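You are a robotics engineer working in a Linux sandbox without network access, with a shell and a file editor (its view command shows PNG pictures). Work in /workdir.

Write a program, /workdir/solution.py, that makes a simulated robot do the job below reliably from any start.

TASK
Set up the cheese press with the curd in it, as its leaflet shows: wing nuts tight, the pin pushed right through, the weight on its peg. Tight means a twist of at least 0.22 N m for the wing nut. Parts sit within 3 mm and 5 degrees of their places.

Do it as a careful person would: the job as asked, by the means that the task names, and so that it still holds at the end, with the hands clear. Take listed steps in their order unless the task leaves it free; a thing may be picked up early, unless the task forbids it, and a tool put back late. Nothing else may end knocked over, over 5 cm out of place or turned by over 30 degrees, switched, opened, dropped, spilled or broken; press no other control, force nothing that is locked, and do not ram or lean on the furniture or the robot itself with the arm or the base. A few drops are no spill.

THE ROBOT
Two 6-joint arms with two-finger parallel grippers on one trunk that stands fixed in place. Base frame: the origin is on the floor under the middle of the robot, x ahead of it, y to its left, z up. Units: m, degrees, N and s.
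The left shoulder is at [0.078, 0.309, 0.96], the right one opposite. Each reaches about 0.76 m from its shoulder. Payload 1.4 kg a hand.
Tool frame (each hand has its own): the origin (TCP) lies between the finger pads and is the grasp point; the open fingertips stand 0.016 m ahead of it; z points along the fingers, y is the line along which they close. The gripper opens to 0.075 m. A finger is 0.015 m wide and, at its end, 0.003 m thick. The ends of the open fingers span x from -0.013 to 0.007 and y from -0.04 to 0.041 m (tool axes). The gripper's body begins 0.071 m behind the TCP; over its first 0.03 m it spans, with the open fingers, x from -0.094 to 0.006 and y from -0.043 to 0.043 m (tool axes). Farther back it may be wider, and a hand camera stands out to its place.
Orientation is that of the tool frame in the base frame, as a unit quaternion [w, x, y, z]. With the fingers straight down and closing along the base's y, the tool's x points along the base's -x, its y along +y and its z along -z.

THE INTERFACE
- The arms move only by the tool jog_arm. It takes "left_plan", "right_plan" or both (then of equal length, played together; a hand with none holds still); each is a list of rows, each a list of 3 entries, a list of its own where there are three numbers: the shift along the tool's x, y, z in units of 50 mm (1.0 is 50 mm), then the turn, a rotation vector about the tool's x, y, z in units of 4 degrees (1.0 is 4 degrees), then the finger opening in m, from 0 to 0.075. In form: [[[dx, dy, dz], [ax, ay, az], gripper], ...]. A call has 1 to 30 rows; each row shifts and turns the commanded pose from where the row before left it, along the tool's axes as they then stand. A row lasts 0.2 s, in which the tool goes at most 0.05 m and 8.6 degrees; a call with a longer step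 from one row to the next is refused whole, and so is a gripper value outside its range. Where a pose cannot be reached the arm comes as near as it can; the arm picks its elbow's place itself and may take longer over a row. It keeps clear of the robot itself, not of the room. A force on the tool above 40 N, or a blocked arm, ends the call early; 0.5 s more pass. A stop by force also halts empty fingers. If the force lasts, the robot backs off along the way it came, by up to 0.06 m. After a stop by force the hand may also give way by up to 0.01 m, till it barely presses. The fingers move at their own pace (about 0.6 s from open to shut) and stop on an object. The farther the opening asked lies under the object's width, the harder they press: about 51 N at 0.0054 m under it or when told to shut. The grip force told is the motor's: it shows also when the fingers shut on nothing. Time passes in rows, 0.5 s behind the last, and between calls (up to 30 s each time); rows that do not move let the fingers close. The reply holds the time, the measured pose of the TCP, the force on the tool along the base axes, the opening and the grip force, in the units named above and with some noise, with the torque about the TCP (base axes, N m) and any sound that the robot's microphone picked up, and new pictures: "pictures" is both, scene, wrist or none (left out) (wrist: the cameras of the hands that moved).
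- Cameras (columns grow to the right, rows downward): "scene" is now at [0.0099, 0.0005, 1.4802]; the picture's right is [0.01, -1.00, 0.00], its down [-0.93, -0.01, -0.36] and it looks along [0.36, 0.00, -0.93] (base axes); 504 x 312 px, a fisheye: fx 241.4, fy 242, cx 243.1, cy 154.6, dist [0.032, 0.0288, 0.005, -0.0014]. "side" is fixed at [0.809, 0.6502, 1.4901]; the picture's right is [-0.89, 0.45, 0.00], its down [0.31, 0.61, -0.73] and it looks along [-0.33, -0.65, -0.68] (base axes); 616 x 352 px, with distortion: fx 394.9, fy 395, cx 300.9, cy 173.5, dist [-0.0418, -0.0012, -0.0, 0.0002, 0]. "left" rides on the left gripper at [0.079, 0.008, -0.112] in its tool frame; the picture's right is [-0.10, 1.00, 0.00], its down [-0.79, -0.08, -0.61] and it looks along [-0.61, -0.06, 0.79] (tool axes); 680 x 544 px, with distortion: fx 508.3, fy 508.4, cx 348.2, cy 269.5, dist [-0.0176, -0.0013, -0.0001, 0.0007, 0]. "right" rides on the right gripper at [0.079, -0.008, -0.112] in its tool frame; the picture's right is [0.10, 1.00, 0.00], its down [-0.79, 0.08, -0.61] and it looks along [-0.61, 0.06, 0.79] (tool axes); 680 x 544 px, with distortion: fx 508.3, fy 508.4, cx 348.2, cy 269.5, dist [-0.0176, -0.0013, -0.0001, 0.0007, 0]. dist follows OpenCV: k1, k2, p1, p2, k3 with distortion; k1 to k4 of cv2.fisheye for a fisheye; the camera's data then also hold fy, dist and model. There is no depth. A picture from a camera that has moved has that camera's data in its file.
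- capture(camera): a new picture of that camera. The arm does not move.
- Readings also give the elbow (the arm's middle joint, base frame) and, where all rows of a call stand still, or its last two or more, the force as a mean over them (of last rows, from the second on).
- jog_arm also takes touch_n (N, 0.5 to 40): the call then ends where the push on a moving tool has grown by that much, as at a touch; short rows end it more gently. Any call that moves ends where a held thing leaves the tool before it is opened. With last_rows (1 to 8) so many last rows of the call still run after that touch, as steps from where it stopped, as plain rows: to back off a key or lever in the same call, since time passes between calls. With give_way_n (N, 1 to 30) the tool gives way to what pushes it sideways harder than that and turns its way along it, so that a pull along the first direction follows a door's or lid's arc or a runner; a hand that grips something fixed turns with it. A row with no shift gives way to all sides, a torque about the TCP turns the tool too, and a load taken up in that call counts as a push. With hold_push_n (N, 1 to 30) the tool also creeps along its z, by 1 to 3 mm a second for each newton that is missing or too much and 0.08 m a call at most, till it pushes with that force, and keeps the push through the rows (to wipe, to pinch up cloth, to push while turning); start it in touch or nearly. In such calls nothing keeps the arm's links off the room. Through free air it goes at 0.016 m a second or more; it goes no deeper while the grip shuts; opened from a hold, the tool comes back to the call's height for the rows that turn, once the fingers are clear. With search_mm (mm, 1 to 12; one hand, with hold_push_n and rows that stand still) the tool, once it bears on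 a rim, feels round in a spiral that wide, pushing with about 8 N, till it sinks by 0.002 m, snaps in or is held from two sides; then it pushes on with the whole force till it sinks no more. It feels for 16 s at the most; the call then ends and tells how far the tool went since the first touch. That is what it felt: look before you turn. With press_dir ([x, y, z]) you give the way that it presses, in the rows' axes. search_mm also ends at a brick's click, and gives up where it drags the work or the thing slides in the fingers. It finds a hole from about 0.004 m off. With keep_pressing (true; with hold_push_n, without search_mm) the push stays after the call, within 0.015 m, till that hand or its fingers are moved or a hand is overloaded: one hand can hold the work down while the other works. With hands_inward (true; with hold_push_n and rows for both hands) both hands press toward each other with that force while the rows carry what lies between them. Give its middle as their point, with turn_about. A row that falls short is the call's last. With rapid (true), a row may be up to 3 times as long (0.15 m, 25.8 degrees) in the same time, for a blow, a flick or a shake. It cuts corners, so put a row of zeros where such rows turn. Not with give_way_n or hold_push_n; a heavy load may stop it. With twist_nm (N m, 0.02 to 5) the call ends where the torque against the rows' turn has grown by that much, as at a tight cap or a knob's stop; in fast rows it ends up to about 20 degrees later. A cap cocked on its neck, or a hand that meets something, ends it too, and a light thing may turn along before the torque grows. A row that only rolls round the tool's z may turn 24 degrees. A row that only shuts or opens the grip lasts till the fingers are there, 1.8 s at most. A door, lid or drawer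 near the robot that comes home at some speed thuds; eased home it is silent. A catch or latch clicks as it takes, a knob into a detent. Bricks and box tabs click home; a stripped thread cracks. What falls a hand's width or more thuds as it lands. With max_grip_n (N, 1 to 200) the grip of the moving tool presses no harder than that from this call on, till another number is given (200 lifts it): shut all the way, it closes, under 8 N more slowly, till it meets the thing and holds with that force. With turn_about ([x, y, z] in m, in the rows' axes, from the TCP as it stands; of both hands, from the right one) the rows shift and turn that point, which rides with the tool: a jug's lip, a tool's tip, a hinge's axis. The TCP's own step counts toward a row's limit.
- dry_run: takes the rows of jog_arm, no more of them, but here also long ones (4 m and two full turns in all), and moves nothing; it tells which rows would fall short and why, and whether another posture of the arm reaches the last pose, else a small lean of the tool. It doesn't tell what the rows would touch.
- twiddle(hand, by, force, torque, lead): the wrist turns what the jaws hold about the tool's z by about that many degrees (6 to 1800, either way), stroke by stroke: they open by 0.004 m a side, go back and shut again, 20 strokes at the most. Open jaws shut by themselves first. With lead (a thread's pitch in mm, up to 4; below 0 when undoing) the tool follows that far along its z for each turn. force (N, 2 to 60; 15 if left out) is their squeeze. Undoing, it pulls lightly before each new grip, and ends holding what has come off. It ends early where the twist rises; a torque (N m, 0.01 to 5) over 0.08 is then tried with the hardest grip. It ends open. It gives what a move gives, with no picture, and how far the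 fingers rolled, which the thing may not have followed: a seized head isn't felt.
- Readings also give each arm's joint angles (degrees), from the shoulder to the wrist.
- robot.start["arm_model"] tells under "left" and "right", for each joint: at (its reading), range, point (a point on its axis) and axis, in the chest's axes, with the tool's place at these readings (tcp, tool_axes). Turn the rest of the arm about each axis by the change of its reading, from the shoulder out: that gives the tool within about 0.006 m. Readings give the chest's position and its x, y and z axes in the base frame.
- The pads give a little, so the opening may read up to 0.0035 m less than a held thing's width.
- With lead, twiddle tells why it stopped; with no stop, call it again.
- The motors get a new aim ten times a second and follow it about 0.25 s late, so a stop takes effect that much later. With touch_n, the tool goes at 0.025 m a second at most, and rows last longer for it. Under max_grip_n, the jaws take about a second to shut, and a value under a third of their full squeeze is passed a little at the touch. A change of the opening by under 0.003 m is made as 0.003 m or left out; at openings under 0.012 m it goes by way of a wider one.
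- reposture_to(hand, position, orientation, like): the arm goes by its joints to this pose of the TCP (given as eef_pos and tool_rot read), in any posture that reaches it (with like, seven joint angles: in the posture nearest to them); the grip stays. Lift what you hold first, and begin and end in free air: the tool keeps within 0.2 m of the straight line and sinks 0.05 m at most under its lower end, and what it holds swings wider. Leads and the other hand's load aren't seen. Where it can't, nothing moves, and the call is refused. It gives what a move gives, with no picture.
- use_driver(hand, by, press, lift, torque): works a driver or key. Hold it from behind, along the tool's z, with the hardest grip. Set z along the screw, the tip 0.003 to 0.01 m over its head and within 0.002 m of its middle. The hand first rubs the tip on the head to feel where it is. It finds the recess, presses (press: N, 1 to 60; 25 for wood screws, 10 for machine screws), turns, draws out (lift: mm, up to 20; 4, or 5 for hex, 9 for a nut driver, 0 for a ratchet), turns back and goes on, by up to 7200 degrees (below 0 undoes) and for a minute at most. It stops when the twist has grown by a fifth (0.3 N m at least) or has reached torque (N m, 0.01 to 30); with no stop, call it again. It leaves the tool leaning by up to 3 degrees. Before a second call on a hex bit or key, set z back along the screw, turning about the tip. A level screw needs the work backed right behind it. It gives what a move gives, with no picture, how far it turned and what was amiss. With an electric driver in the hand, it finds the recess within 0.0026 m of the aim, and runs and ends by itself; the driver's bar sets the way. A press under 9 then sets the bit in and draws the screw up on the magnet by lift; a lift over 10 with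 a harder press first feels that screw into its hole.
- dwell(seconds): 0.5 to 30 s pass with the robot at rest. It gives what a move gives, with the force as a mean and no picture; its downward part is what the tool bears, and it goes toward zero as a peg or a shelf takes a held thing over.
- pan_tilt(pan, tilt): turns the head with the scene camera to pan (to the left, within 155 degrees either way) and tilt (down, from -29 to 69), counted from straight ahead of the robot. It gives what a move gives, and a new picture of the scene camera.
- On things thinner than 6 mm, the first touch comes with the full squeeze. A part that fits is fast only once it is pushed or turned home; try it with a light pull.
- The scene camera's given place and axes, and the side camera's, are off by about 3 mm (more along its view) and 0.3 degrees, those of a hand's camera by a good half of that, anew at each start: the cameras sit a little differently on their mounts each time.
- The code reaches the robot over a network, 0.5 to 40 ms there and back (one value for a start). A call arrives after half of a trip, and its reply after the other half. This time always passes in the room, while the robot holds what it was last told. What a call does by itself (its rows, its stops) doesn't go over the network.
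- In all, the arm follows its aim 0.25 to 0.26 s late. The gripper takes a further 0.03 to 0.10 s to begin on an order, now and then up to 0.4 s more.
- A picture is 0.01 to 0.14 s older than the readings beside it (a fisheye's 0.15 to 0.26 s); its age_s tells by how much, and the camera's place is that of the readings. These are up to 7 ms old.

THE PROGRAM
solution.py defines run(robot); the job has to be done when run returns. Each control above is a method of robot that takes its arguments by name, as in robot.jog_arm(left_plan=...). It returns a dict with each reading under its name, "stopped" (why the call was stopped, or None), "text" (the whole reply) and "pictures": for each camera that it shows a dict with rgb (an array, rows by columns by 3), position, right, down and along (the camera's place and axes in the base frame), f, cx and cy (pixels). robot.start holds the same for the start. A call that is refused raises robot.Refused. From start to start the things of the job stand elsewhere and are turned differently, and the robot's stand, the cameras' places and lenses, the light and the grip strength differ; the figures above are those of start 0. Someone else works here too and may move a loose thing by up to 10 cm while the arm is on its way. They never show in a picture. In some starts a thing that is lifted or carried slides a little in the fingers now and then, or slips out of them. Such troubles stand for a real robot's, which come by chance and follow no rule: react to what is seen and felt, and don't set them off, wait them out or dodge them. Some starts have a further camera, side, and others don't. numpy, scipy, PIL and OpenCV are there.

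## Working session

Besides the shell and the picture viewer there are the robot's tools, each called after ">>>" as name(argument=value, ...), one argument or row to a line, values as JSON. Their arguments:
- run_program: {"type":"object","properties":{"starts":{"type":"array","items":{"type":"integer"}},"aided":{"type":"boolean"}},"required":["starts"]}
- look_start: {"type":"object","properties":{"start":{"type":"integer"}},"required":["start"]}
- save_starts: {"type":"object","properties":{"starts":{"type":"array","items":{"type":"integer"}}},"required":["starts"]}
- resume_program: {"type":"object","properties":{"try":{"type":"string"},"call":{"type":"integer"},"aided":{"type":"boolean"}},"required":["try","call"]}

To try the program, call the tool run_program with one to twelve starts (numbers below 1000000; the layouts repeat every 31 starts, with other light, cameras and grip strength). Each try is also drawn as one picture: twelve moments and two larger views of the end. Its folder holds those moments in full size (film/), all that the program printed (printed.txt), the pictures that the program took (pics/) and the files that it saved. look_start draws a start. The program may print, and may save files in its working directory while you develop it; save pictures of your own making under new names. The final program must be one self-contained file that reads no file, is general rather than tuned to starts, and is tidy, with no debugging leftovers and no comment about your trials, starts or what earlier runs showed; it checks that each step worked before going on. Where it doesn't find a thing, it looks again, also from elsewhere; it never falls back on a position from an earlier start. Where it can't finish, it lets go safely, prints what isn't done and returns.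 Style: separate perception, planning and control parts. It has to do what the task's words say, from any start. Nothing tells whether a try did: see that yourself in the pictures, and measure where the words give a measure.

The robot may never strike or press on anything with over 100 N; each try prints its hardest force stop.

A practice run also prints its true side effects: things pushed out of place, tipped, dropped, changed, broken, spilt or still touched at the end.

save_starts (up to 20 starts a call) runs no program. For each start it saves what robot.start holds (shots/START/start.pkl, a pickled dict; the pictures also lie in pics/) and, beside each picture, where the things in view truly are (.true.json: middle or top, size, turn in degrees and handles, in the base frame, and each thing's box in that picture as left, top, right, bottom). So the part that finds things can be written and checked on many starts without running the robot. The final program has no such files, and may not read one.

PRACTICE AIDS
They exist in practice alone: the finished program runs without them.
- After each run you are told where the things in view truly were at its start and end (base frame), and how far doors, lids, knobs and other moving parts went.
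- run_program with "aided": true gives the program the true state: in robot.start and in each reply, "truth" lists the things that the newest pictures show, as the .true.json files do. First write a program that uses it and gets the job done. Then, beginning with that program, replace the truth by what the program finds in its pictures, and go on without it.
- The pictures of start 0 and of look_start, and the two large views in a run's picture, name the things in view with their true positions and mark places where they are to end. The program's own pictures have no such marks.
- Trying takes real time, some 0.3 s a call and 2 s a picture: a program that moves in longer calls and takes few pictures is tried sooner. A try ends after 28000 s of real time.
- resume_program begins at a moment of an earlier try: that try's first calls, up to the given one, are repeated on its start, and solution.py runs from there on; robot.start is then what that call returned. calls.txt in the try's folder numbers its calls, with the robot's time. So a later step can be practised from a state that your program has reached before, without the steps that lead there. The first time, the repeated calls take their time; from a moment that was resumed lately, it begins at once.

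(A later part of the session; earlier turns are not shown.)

```bash
cd /workdir && for s in 71 91; do awk '/CK 8pillar/{f=1} f' runs/053_start$s/log.txt | grep -E "plan|lift|cross|scrub|stroke 0" | tr -s ' ' | sed -E 's/^[0-9]+ //; s/ pillar fit//; s/\[ /[/g; s/inhand.*base/b/' | tail -n +3 | cut -c1-110 | head -24; echo; done
```

```text
v107 0.72/0.58 lift 143.5/127 aside [-3.2 0.9 0. ] tilt 0.1 b [1.6 0. -0.4]
v108 0.71/0.77 lift 142.7/127 aside [-2.9 1.7 0. ] tilt 0.3 b [0.3 -0.2 -0.1]
cross v108 0.71/0.77 angle 44 from [-2.9 1.7 142.7] to [-3.1 1. 143.6] tool [-0. 0.8 0.9]
v109 0.74/0.78 lift 140.9/127 aside [0.5 0.8 0. ] tilt 2.5 b [1.2 0.4 -0.2]
v110 0.72/0.80 lift 134.7/127 aside [1. -1.2 0. ] tilt 1.8 b [1.3 0.4 -0.2]
v111 0.70/0.79 lift 133.8/127 aside [-0.2 0.7 0. ] tilt 2.3 b [1.4 0.4 -0.2]
stroke 0 miss [0.6 0.8 0.1]
scrub
v112 0.71/0.79 lift 115.7/127 aside [-0.7 1. 0. ] tilt 0.2 b [1.7 0.5 -0.2]
v113 0.71/0.79 lift 64.3/127 aside [0.6 1.1 0. ] tilt 0.9 b [1.7 0.1 -0.1]
v114 0.59/0.77 lift 11.8/127 aside [-0. 0.4 0. ] tilt 0.4 b [2. 0.2 0.1]
v115 0.55/0.75 lift 5.3/127 aside [1.4 1.6 0. ] tilt 0.9 b [1.3 0.3 -0.1]
v116 0.51/0.73 lift 2.8/127 aside [-0. -2. 0.] tilt 2.0 b [0.8 1.3 -0.2]
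v117 0.48/0.76 lift 0.3/127 aside [1.4 1.6 0. ] tilt 1.6 b [1.7 0.7 -0.1]
v118 0.73/0.78 lift 140.0/127 aside [0.2 2.1 0. ] tilt 1.9 b [0.6 0.3 -0.1]
v119 0.67/0.79 lift 135.0/127 aside [0.6 -1.4 0. ] tilt 1.6 b [0.7 0.2 -0.1]
v120 0.68/0.78 lift 132.3/127 aside [-0.4 -0.3 0. ] tilt 1.8 b [0.5 0.3 -0.1]
stroke 0 miss [-0.6 -0.5 1.1]
scrub
v121 0.66/0.77 lift 117.3/127 aside [-0.6 0.6 0. ] tilt 0.2 b [0.9 0.3 -0.1]
v122 0.69/0.79 lift 68.3/127 aside [0.7 1.5 0. ] tilt 1.7 b [1. -0.4 0. ]
v123 0.65/0.79 lift 18.6/127 aside [1.2 1. 0. ] tilt 0.8 b [1. -0.9 -0.1]
v124 0.60/0.72 lift 2.1/127 aside [-0.3 -2.1 0. ] tilt 1.7 b [0.3 0.4 -0.3]
v125 0.53/0.78 lift 0.2/127 aside [1.6 1.8 0. ] tilt 1.7 b [0.8 -0. -0.2]

v99 0.76/0.60 lift 142.2/127 aside [-2.1 -4.4 0. ] tilt 0.1 b [1.5 -1.4 -0.1]
v101 0.73/0.69 lift 141.6/127 aside [-2.9 -4.3 0. ] tilt 0.3 b [2.1 -3.2 -0.2]
cross v101 0.73/0.69 angle 38 from [-2.9 -4.3 141.6] to [-2.8 -4.1 142. ] tool [0.7 0.5 0.4]
v102 0.68/0.69 lift 136.2/127 aside [-3.2 -3.6 0. ] tilt 1.7 b [1.8 -3.2 -0.2]
v103 0.71/0.75 lift 134.8/127 aside [1.7 0.7 0. ] tilt 2.3 b [1.9 -3.3 -0.2]
v104 0.72/0.75 lift 134.2/127 aside [-0.9 0.3 0. ] tilt 2.0 b [1.9 -3.2 -0.2]
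stroke 0 miss [0.4 0.1 0.7]
scrub
v105 0.65/0.75 lift 117.8/127 aside [-4.6 -2.3 0. ] tilt 2.4 b [1.9 -3.1 -0.1]
v106 0.74/0.70 lift 138.7/127 aside [3.1 3. 0. ] tilt 3.3 b [1.4 -3.1 -0. ]
v107 0.76/0.74 lift 134.1/127 aside [0.3 0.3 0. ] tilt 1.9 b [1.6 -3.3 -0. ]
stroke 0 miss [0.5 -0.6 1.1]
scrub
v108 0.73/0.64 lift 127.3/127 aside [1.9 2. 0. ] tilt 0.1 b [1.8 -3.2 -0.1]
v109 0.71/0.72 lift 137.2/127 aside [2.6 3.8 0. ] tilt 0.3 b [0. -0.9 0.1]
cross v109 0.71/0.72 angle 67 from [2.6 3.8 137.2] to [3.5 2.7 137. ] tool [-1.5 -0.2 -0.1]
v110 0.74/0.66 lift 137.8/127 aside [-0.8 0. 0. ] tilt 2.8 b [0.1 -0.9 0.1]
v111 0.75/0.66 lift 134.9/127 aside [-0.9 -0.9 0. ] tilt 1.6 b [0.1 -0.8 0.1]
stroke 0 miss [-0.1 0.4 -0.8]
scrub
v112 0.70/0.73 lift 119.5/127 aside [-1.4 0. 0. ] tilt 0.3 b [0.1 -0.6 0.1]
v113 0.76/0.75 lift 63.2/127 aside [-0.4 1. 0. ] tilt 0.4 b [0.2 -0.8 0.2]
v114 0.78/0.66 lift 5.7/127 aside [-0.3 0.1 0. ] tilt 0.8 b [0.1 -0.8 0. ]
v115 0.80/0.68 lift 0.2/127 aside [0.5 0.2 0. ] tilt 0.2 b [0.5 -0.9 -0. ]
```

```bash
cd /workdir && export OMP_NUM_THREADS=1 OPENBLAS_NUM_THREADS=1; cat > tmp/e.py <<'EOF'
import sys; sys.path.insert(0, 'dev')
from ed import *
sub('26', '''    def shows_press(self, view):
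        return extent(matches_of([view], self.press(), self.things, 3)) > 30

''', '')
sub('80', '''        if not self.scene.shows_press(self.rig.look(arm.hand)):
            self.cross_check(arm)
''', '''        self.cross_check(arm)
''')
sub('52', '''    def missed(self, postures, rng):''', '''    def leeway(self, lift, least):
        """How far off to the side the part may be seen; deep in a snug fit it is in line even so."""
        return max(least, min(self.seat.depth - lift, 0.007)) if self.seat.push else least

    def missed(self, postures, rng):''')
sub('52', 'else aside.mean(axis=0) / 2', 'else np.clip(aside.mean(axis=0) / 2, -MM, MM)')
sub('80', "< last - MM and aside < 0.003:", "< last - MM and aside < docking.leeway(lift, 0.003):")
sub('80', "0.002, 0.006) and aside < allowed:", "0.002, 0.006) and aside < self.docking.leeway(lift, allowed):")
EOF
python tmp/e.py; sed -i 's/^UNTIL = .*/UNTIL = 99/' dev/x_run.py; ./build.sh dev/harness.py dev/x_run.py; cp solution.py tmp/sol_a.py; (SOL=/workdir/tmp/sol_a.py SHOW='!!,NO VIEW,plan,drag' tmp/two.sh dev/dry.py > tmp/dry_all.txt 2>&1 &); grep -h -B1 -A8 "nut fit.*lift" runs/052_start65/log.txt | grep -E "lift|scrub" | tr -s ' ' | sed -E 's/^[0-9]+ //; s/ nut fit//; s/\[ /[/g; s/inhand.*//' | tail -22
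```

```text
v218 0.48/0.65 lift 20.7/12 aside [1.7 -3.4 0. ] tilt 2.9 
v219 0.50/0.60 lift 19.0/12 aside [-0.9 -0.7 0. ] tilt 0.8 
v220 0.47/0.62 lift 20.4/12 aside [0.7 0.2 0. ] tilt 1.2 
scrub
v221 0.46/0.59 lift 11.3/12 aside [-0.7 -0.8 0. ] tilt 3.4 
v222 0.48/0.59 lift 12.4/12 aside [3.6 2.6 0. ] tilt 1.6 
v223 0.46/0.63 lift 21.3/12 aside [0.2 -0.6 0. ] tilt 1.7 
v224 0.48/0.61 lift 18.7/12 aside [-1.2 -1.9 0. ] tilt 1.8 
v225 0.45/0.62 lift 18.5/12 aside [-0.8 -0.5 0. ] tilt 1.4 
scrub
v227 0.47/0.62 lift 11.4/12 aside [-0.2 -0.9 0. ] tilt 1.8 
v228 0.46/0.59 lift 15.3/12 aside [0.7 -1.9 0. ] tilt 1.1 
v229 0.47/0.63 lift 22.5/12 aside [-1.1 -0.2 0. ] tilt 2.2 
v230 0.48/0.62 lift 17.4/12 aside [-0.6 -0.4 0. ] tilt 1.5 
scrub
v231 0.52/0.57 lift 4.1/12 aside [-0.3 -0.4 0. ] tilt 1.5 
v233 0.60/0.61 lift 5.8/12 aside [-0.4 -0.4 0. ] tilt 15.4 
v234 0.50/0.61 lift 26.3/12 aside [1.2 0.2 0. ] tilt 9.6 
v235 0.46/0.59 lift 19.4/12 aside [0.9 0.4 0. ] tilt 1.8 
scrub
v236 0.51/0.53 lift 2.5/12 aside [-0.4 -0.1 0. ] tilt 1.8 
v237 0.51/0.49 lift 0.8/12 aside [0.1 0.3 0. ] tilt 0.4 
```

```bash
cd /workdir && export OMP_NUM_THREADS=1; awk '/CK 15pin/{f=1} f' runs/052_start65/log.txt | grep -v stroke | tr -s ' ' | sed -E 's/^[0-9]+ //; s/\[ /[/g; s/inhand.*base/b/' | tail -14 | cut -c1-130; cat > tmp/s7.py <<'EOF'
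import sys,glob; sys.path.insert(0,'/workdir/dev')
from hlib import *
for p in sorted(glob.glob(f'/workdir/runs/{sys.argv[1]}_start*/ck_*17clear.pkl')):
    job,_,_=undump(p); sc=job.scene; B=inverse(sc.all('base')[0].pose()); yaw=lambda P: np.arctan2(P[1,0],P[0,0])/DEG
    print(p.split('/')[3][-3:],'base yaw %.1f'%yaw(inverse(B)),*[f'{k} {carry(B,sc.all(k)[0].middle())/MM} {yaw(B@sc.all(k)[0].pose()):.1f}' for k in('bridge','lever','weight')], sc.all('weight')[0].middle()/MM, sc.all('base')[0].middle()/MM)
EOF
python tmp/s7.py 052
```

```text
scrub
v477 catch base 0.76 moved [1. 2.6 -0. ]
v478 catch weight 0.68 moved [1.2 1.4 0.6]
v479 weight fit 0.58/0.71 lift 7.2/16 aside [-0.8 -0.5 0. ] tilt 0.8 b [1.2 -1.1 0.4]
v480 weight fit 0.66/0.61 lift 0.2/16 aside [0.7 -0.6 0. ] tilt 0.4 b [0.9 -0.2 -0.4]
v481 catch base 0.79 moved [-2.4 9.7 -1.6]
confirm weight True fit 0.69 local [97.8 -0.3 22.2]
v482 catch base 0.61 moved [3.8 -0.8 0. ]
confirm weight True fit 0.69 local [96.8 -0.7 21.7]
discover weight True views 2 fit 0.69 tint 0.33 local [96.8 -0.7 21.7]
weight aside [165.4 -0.9 68.7]
== CK 16weight call 1569 cpu 821
== CK 17clear call 1571 cpu 822
END 17 of 17 mishaps 2
t63 base yaw -96.9 bridge [-35.6   1.  150.4] 0.0 lever [ 33.    1.3 175.4] 0.2 weight [130.3   1.  189.2] 0.2 [ 416.3 -168.4  929. ] [431.  -38.6 817.7]
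t65 base yaw 0.4 bridge [-35.1  -0.8 150.9] -1.6 lever [ 33.2  -2.8 176. ] -1.6 weight [130.2  -6.3 189.3] -1.6 [574.8 122.  929.1] [444.3 127.  817.5]
t66 base yaw -127.7 bridge [-37.7   2.8 149.7] 0.4 lever [ 33.1   2.8 177. ] 0.0 weight [129.6   2.8 192.1] 0.0 [313.7 -88.5 928.8] [392.2  17.3 816.6]
t68 base yaw 86.3 bridge [-35.8  -0.5 150.4] -0.1 lever [ 32.    0.3 175.4] 0.8 weight [128.6   1.2 189.3] 0.8 [450.3 150.9 928.9] [443.4  22.1 817.6]
t69 base yaw 19.1 bridge [-35.7   0.2 150.9] -0.2 lever [ 32.3  -1.  175.7] -0.9 weight [129.1  -2.6 189.2] -0.9 [ 568.6 -138.7  929.7] [ 446.1 -178.2  817.6]
t70 base yaw -91.6 bridge [-36.6   0.6 150.8] -0.1 lever [ 32.4   1.  175.4] -0.1 weight [130.2   0.7 189. ] -0.1 [391.4 -82.6 928.6] [394.3  47.9 817.6]
t83 base yaw 10.1 bridge [-35.5   0.1 150.4] -0.0 lever [ 32.3  -1.5 175.2] -0.5 weight [130.   -2.  188.8] -0.5 [518.8 109.8 928.8] [390.4  88.8 817.5]
t90 base yaw 114.6 bridge [-35.7  -1.1 150.5] 0.1 lever [ 32.6  -1.7 175.3] -0.4 weight [129.7  -2.6 189.1] -0.4 [355.2  73.5 928.2] [407.  -46.  817.3]
```

```bash
cd /workdir && export OMP_NUM_THREADS=1 OPENBLAS_NUM_THREADS=1; cat > tmp/e.py <<'EOF'
import sys; sys.path.insert(0, 'dev')
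from ed import *
sub('80', '''            finally:
                self.let_go(arm)

    # ---- The wing nuts''', '''            finally:
                bridge.assume(seat_of("bridge").pose, SEATED, bridge.parent, bridge.pivot)
                self.let_go(arm)

    # ---- The wing nuts''')
cut('90', '    def tighten(self, seat):', '    def checks(', '''    def tighten(self, seat):
        """Screws a nut down, and tries the other one again, under which the bridge may have settled."""
        self.install(seat)
        for rod in [other for other in reversed(self.seats) if other.kind == "nut" and other.thing]:
            turning = Turning(self.scene, self.hands.parked(), rod)
            if not any(self.hands.screw(rod.thing, *turning.take(rod.thing)) for _ in range(100)):
                raise Trouble("a nut does not get tight")

''')
sub('90', '''            bridge = weight.parent.parent.pose()
            aside = carry(inverse(bridge), weight.middle())[1]
''', '''            base = self.scene.all("base")[0].pose()
            aside = carry(inverse(base), weight.middle())[1]
''')
sub('90', "-aside * bridge[:3, 1]", "-aside * base[:3, 1]")
sub('dev/harness.py', "seat.thing.parent.parent.pose()", "seat.thing.parent.parent.parent.pose()")
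EOF
python tmp/e.py; grep -h -B7 "screw True" runs/052_start6[358]/log.txt | grep -E "wind|screw|NOTE" | tr -s ' ' | cut -c1-140 | head -24; sleep 500; grep -c "^---" tmp/o1.txt tmp/o2.txt
```

```text
2137 wind True read 0.1 q6 30.7
2139 NOTE jog_arm stopped in row 5 (right hand): the torque grew by the amount asked [-0.19, 0.14, 0.03]
2142 wind True read 0.04 q6 32.3
2146 screw True angle 82 gap -0.25
2952 wind True read 0.08 q6 -26.4
2954 NOTE jog_arm stopped in row 15 (left hand): the torque grew by the amount asked [-0.05, 0.02, 0.09]
2961 wind True read 0.05 q6 -34.8
2965 screw True angle 60 gap -0.36
1372 wind True read 0.06 q6 72.6
1374 NOTE jog_arm stopped in row 3 (left hand): the torque grew by the amount asked [-0.06, -0.65, 0.18]
1376 wind True read 0.16 q6 72.8
1380 screw True angle 184 gap -2.10
2287 wind True read 0.11 q6 20.0
2289 NOTE jog_arm stopped in row 24 (right hand): the torque grew by the amount asked [0.04, 0.14, 0.12]
2299 wind True read 0.09 q6 33.8
2303 screw True angle 66 gap -0.33
1560 wind True read 0.08 q6 50.6
1562 NOTE jog_arm stopped in row 5 (right hand): the torque grew by the amount asked [0.16, 0.08, 0.1]
1564 wind True read 0.16 q6 50.5
1568 screw True angle 175 gap -0.26
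2429 wind True read 0.11 q6 -12.7
2431 NOTE jog_arm stopped in row 4 (left hand): the torque grew by the amount asked [0.27, -0.06, 0.18]
2433 wind True read 0.16 q6 -12.1
2438 screw True angle 65 gap -0.03
tmp/o1.txt:9
tmp/o2.txt:8
```

```bash
cd /workdir && while pgrep -f dev/dry.py >/dev/null; do sleep 5; done; cat > tmp/ds.py <<'EOF'
import re,sys
out=[];nd=0
for l in open(sys.argv[1]):
    if m:=re.match(r'plan (\w+) (\w)\w+ pinch (\d+) cost (\S+) tilt (\d+)(.*)',l):
        if float(m[4])>9 or m[6] or m[1]=='curd' and m[3]!='0': out.append(f'{m[1][:3]}{m[2].upper()}{m[3]}:{float(m[4]):.0f}{">" if m[6] else ""}')
    elif l.startswith('drag'): nd+=1
    elif l.startswith('---'): print(l.split()[1],l.split()[-1],f'd{nd}',*out); out=[];nd=0
    else: out.append(l.strip()[:90])
EOF
python tmp/ds.py tmp/dry_all.txt
```

```text
0: 13 d1 briR5:8> levR16:10> pinR3:18>
1: 13 d2 disL3:12> briR8:9> levR1:10 pinR6:26> pinL2:17
2: 13 d1 levR32:13> pinR5:16>
3: 13 d2 disL3:12> nutR5:10> levR16:10> weiR0:10
4: 13 d3 nutR5:12> pinR3:17>
5: 13 d1 disL3:11> levR16:11> pinR2:21> pinL2:10
6: 13 d2 disL3:10> nutR3:10> nutR5:11> levR12:14> pinR3:20> pinR2:10
7: 13 d1 disL2:10> curL1:9 folL0:4> nutR7:12> levR17:12>
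8: 13 d2 disL3:10> briR5:8> nutR5:13> levR11:14> pinL2:11
9: 13 d2 disL3:11> levR17:14> pinR4:16>
11: 13 d1 disL3:9> briR5:9> nutL3:13> nutR5:10 pinR3:19> pinL2:10
12: 13 d4 briR5:8> levR24:11> pinR4:15>
14: 13 d1 !! While fitting the dish: no hand can take the dish <fetch>plan>. !! While fitting the dish: no hand can take the dish <fetch>plan>. disL2:12> briR1:7> nutR5:11> levR21:14> pinR3:17> pinR2:9 weiR0:5>
15: 13 d1 nutL5:10 pinR2:16>
16: 13 d1 disL3:10> levR16:11>
18: 13 d2 disR4:15> curR1:9 levR17:12>
19: 13 d3 pilL2:11 nutR5:13> levR16:11> pinR3:17> pinL2:10
20: 13 d1 pilL2:12> levR3:11 pinR6:25>
21: 13 d1 levR52:33> levR18:20> pinR2:11
26: 13 d1 nutR4:56> nutL3:21> levR25:12> pinR2:14>
27: 13 d3 folL0:6> levR17:11>
28: 13 d2 disL1:10 nutR7:13> levR80:56> levR18:19> pinR6:23>
29: 13 d5 disL3:11> nutR5:12 levR40:31> levR17:14> pinR6:35> pinL2:10
30: 13 d1 nutR5:10 levR16:10> pinR3:16>
```

```bash
cd /workdir && export OMP_NUM_THREADS=1 OPENBLAS_NUM_THREADS=1; ./build.sh dev/harness.py dev/x_run.py; python tmp/t6.py 14:dish; grep "plan dish" runs/053_start76/log.txt; cat > tmp/s6.py <<'EOF'
import sys,glob; sys.path[:0]=['/workdir/dev','/workdir/tmp']
from hlib import *
job,_,_=undump('/workdir/tmp/j/base_start14/fail.pkl'); sc=job.scene
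d,=sc.all('dish'); m=Mover(sc,job.hands.parked(),d)
for e in (1,.7,.45):
    P=np.array(list(m.free_poses([resting('dish',-Z)],e))).reshape(-1,4,4); print(e,len(P),np.unique((P[:,:2,3]/0.03).round()*30,axis=0).astype(int).tolist())
import sv
_,s2,_=sv.found(26)
for t in s2.all('nut'):
    P=t.pose(); print(t.middle()/MM,P[2,:3],[(o.kind, int(dd / MM)) for o in s2.things if o is not t and (dd := o.shape.distance(carry(inverse(o.pose()) @ P, t.shape.points)).min()) < 0.06])
EOF
python tmp/s6.py; grep -B14 -e "--- 26" tmp/dry_all.txt | head -5;  grep -B22 -e "--- 26" tmp/dry_all.txt | grep drag
```

```text
14 [([0.664, 0.383, 0.759], 93.0, 0)]
14 dish [666.53 382.39 759.02] radial 612.0 up in part [0.0, 0.0, 1.0] x [1.0, 0.0, 0.0] near [('board', 0), ('curd', 59)]
     | 2l 1/7 | 3l 1/9 | 4l 2/12
160 plan dish left pinch 1 cost 5.7 tilt 15
1 32 [[390, -450], [420, -480], [420, -450], [450, -480], [450, -450], [480, -450], [510, -480], [510, -450], [510, -420], [540, -480], [570, 540], [600, -480], [600, -450]]
0.7 83 [[390, -480], [390, -450], [390, -60], [390, 510], [390, 540], [390, 570], [420, -480], [420, -450], [450, -480], [450, -450], [480, -480], [480, -450], [480, -420], [510, -480], [510, -450], [510, -420], [540, -480], [540, -450], [540, 570], [570, -480], [570, 540], [570, 570], [600, -480], [600, -450]]
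0.45 158 [[360, -480], [360, -450], [360, -60], [360, -30], [360, 510], [360, 540], [390, -480], [390, -450], [390, -240], [390, -210], [390, -150], [390, -60], [390, -30], [390, 510], [390, 540], [390, 570], [420, -480], [420, -450], [420, -60], [420, 570], [450, -480], [450, -450], [480, -480], [480, -450], [480, -420], [480, 300], [510, -480], [510, -450], [510, -420], [510, 240], [510, 270], [540, -480], [540, -450], [540, 540], [540, 570], [570, -480], [570, -450], [570, 540], [570, 570], [600, -480], [600, -450], [600, 420], [630, -450], [630, 360], [630, 390], [630, 450]]
[ 408.92 -470.34  758.89] [0. 0. 1.] [('board', 0), ('bridge', 51), ('pin', 41)]
[ 422.42 -370.35  747.89] [ 0.28 -0.96  0.06] [('board', 11), ('base', 37), ('bridge', 37)]
plan follower right pinch 0 cost 2.1 tilt 15
plan pillar right pinch 0 cost 0.8 tilt 30
plan pillar right pinch 0 cost 0.8 tilt 30
plan bridge right pinch 7 cost 2.4 tilt 15
plan nut right pinch 4 cost 55.8 tilt 31 -> stage
drag right rod -124 way [-45.7 -20.3  -0. ] cost 7.4 z 60 from [ 433.6 -168. ] -100.1 to [ 408.3 -190.6] -90.6
```

```bash
cd /workdir && export OMP_NUM_THREADS=1 OPENBLAS_NUM_THREADS=1; cat > tmp/e.py <<'EOF'
import sys; sys.path.insert(0, 'dev')
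from ed import *
cut('52', '    def free_poses(self', '    def plan(self, goal):', '''    def lies_free(self, space, pose, ground, ease):
        """Whether the part has a free and level place; with an ease under 1 it may be tight, or jut over an edge."""
        scene, points = self.scene, carry(pose, SHAPES[self.kind].sparse)
        rim, foot = ((outline[:, None, :2] + grid(*[both(0.012)] * 2)).reshape(-1, 2)
                     for outline in (points, ease * points + (1 - ease) * points.mean(axis=0)))
        return (min(foot[:, 0].min() - scene.table.near, scene.table.left - foot[:, 1].max()) > 0.03
                and scene.ground(foot).min() == scene.ground(rim).max() == ground
                and space.distance(np.maximum(points, [-1, -1, TABLE_TOP + 0.03])).min() > 0.029 * ease)

    def places(self, count):
        """Places that a hand near the part reaches; the other hand reaches many of them too."""
        scene, feet = self.scene, np.array([self.scene.limbs[hand].chain.foot for hand in HANDS])
        cells = scene.cells(0.006)
        radii, heights = norm(cells - feet[:, None, :2]), scene.ground(cells)
        near = (np.equal(HANDS, self.thing.parent) if self.thing.parent in HANDS
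                else norm((feet - self.thing.middle())[:, :2]) < 0.76)
        odds = ((radii.min(axis=0) > 0.27) & (radii.min(axis=0) < 0.58) & np.any(radii[near] < 0.66, axis=0)
                & (heights < TABLE_TOP + 0.02)) * np.where(radii.max(axis=0) < 0.64, 5, 1)
        return scene.rng.choice(np.c_[cells, heights], count, p=odds / odds.sum())

    def stages(self, count, downs=None):
        """Poses in which the part may be put down, and what it costs that some of them are tight."""
        rests = [resting(self.kind, down) for down in downs or STAGE_RESTS.get(self.kind, RESTS[self.kind][:1])]
        space = Space(self.scene, "left", self.postures, [self.thing, *self.scene.all("board")])
        rng, poses, eases = self.scene.rng, [], []
        for place in self.places(4000):
            pose = shift(place) @ turn(Z * rng.uniform(0, 2 * np.pi)) @ rests[rng.integers(len(rests))]
            free = functools.partial(self.lies_free, space, pose, place[2])
            ease = max(itertools.takewhile(free, (0.45, 0.7, 1)), default=0)
            if ease == 1 or ease and eases.count(ease) < count / 2:
                poses.append(pose)
                eases.append(ease)
            if eases.count(1) == count:
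                break
        if not poses:
            raise Trouble(f"there is no room to put the {self.kind} down")
        return np.array(poses), 16 * (1 - np.array(eases))

    def staging(self, onward=None):
        """The goal of putting the part down: anywhere, or where it can be taken on to a further goal."""
        if onward and not onward.exact:
            poses, costs = self.stages(60, RESTS["lever"] if self.kind == "lever" else None)
        else:
            poses, costs = self.stages(400 if onward and self.kind not in ROUND else 60)
        costs += [take.cost + 3 for take in self.takes(poses, onward)] if onward else 0
        best, turns = np.argsort(costs)[:45 if self.kind in ROUND else 150], self.turns[::2 if self.kind in ROUND else 1]
        return Goal((poses[best, None] @ turns).reshape(-1, 4, 4), Z * 0.03, np.repeat(costs[best], len(turns)))

    def as_held(self):
        """The goal of lowering the part to the table without turning it upright."""
        poses, costs = self.stages(200, [-self.thing.pose(self.postures)[2, :3]])
        return Goal(poses, Z * 0.03, costs)

''')
sub('52', "16 * (1 - np.array(eases))", "16 * (1 - np.array(eases, float))")
sub('52', '''        """How poorly the base stands at each pose: rods, pin or peg far from their arms, a foot at the table's edge."""
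''', '''        """How poorly the base stands at each pose: rods, pin or peg far from their arms, a foot at the table's edge,
        or small parts so near that the press would be in the way of taking them."""
''')
sub('52', '''        return (np.sum(np.maximum(beyond, 0) ** 2, axis=0) / 0.03 ** 2
''', '''        beyond += [0.8 * (0.07 - self.base.shape.solids[0].distance(carry(inverse(poses), thing.middle())))
                   for thing in self.scene.loose() if thing.kind in ("nut", "plunger", "pin", "weight")]
        return (np.sum(np.maximum(beyond, 0) ** 2, axis=0) / 0.03 ** 2
''')
EOF
python tmp/e.py; ./build.sh dev/harness.py dev/x_run.py; time LAY="14 26 9 18" SHOW='!!,NO VIEW,plan,drag' tmp/two.sh dev/dry.py > tmp/d.txt; python tmp/ds.py tmp/d.txt; grep -E "^---|drag" tmp/d.txt
```

```text
14: 13 d1 disL2:11> briR8:8> nutR5:11> levR21:14> pinR3:17> weiR0:5>
26: 13 d1 nutR4:49> nutR3:29> !! While tightening the nut: the right arm finds no free way <install>fetch>pick>reach_for nutR3:34> levR17:12> pinR2:14>
9: 13 d2 disL3:16> levR17:14> pinR5:15>
18: 13 d2 disL0:10> curR1:9 levR17:12>
drag left rod 52 way [-33.46  37.16   0.  ] cost 8.5 z 60 from [478.96  53.38] -6.0 to [445.18  85.75] -0.7
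--- 14: t 1929 cpu 93 done 13
drag right rod -124 way [-68.5  14.6  -0. ] cost 7.5 z 60 from [ 433.6 -168. ] -100.1 to [ 397.9 -155.5] -84.9
--- 26: t 2266 cpu 198 done 13
drag right rod -124 way [-60.   103.92  -0.  ] cost 7.5 z 60 from [ 583.89 -100.71] 5.6 to [520.4  -43.04] -16.0
drag right rod 52 way [-45.   -77.94   0.  ] cost 9.0 z 60 from [519.67 -43.37] -16.0 to [ 479.25 -109.97] -29.5
--- 9: t 1677 cpu 69 done 13
drag right rod 52 way [-100.5   44.7    0. ] cost 9.6 z 95 from [ 547.4 -213.6] 18.6 to [ 451.6 -179.1] 31.1
drag right rod -124 way [  6.3 -59.7  -0. ] cost 6.7 z 60 from [ 452.  -179.3] 31.1 to [ 443.8 -219. ] 42.5
--- 18: t 2018 cpu 46 done 13
real	5m0.286s
user	6m49.650s
sys	0m1.859s
```

```bash
cd /workdir && ls && wc -l src/* && cat build.sh && cat dev/x_run.py && ls runs 2>/dev/null | tail -3; ls -d */ | head -30
```

```text
__pycache__
build.sh
ck
dev
lg
pics
pl
runs
shots
solution.py
src
start0
tmp
   287 src/00_head.py
   116 src/10_parts.py
    98 src/15_chain.py
   166 src/20_frames.py
   274 src/22_view.py
   304 src/24_search.py
   246 src/26_scene.py
   181 src/50_space.py
   564 src/52_moves.py
   300 src/70_rig.py
   502 src/80_hands.py
   200 src/90_job.py
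  3238 total
#!/bin/bash
# usage: build.sh [extra files...]  -> solution.py (src + extras); lib.py is src only
cd /workdir; cat src/*.py > dev/lib.py; cat src/*.py dev/harness.py > dev/hlib.py; cat src/*.py "$@" > solution.py; python -m py_compile solution.py
UNTIL = 99
def run(robot):
    job, label, extra = begin(robot); steps = job.steps()[:UNTIL]; Job.TRIES = 3
    while job.done < len(steps) and job.attempt(*steps[job.done]):
        job.done += 1; checkpoint(f'{job.done}{steps[job.done - 1][0].split()[-1]}')
    say('END', job.done, 'of', len(steps), 'mishaps', job.mishaps)
053_start91
054_start71
054_start73
__pycache__/
dev/
pics/
runs/
shots/
src/
start0/
tmp/
```

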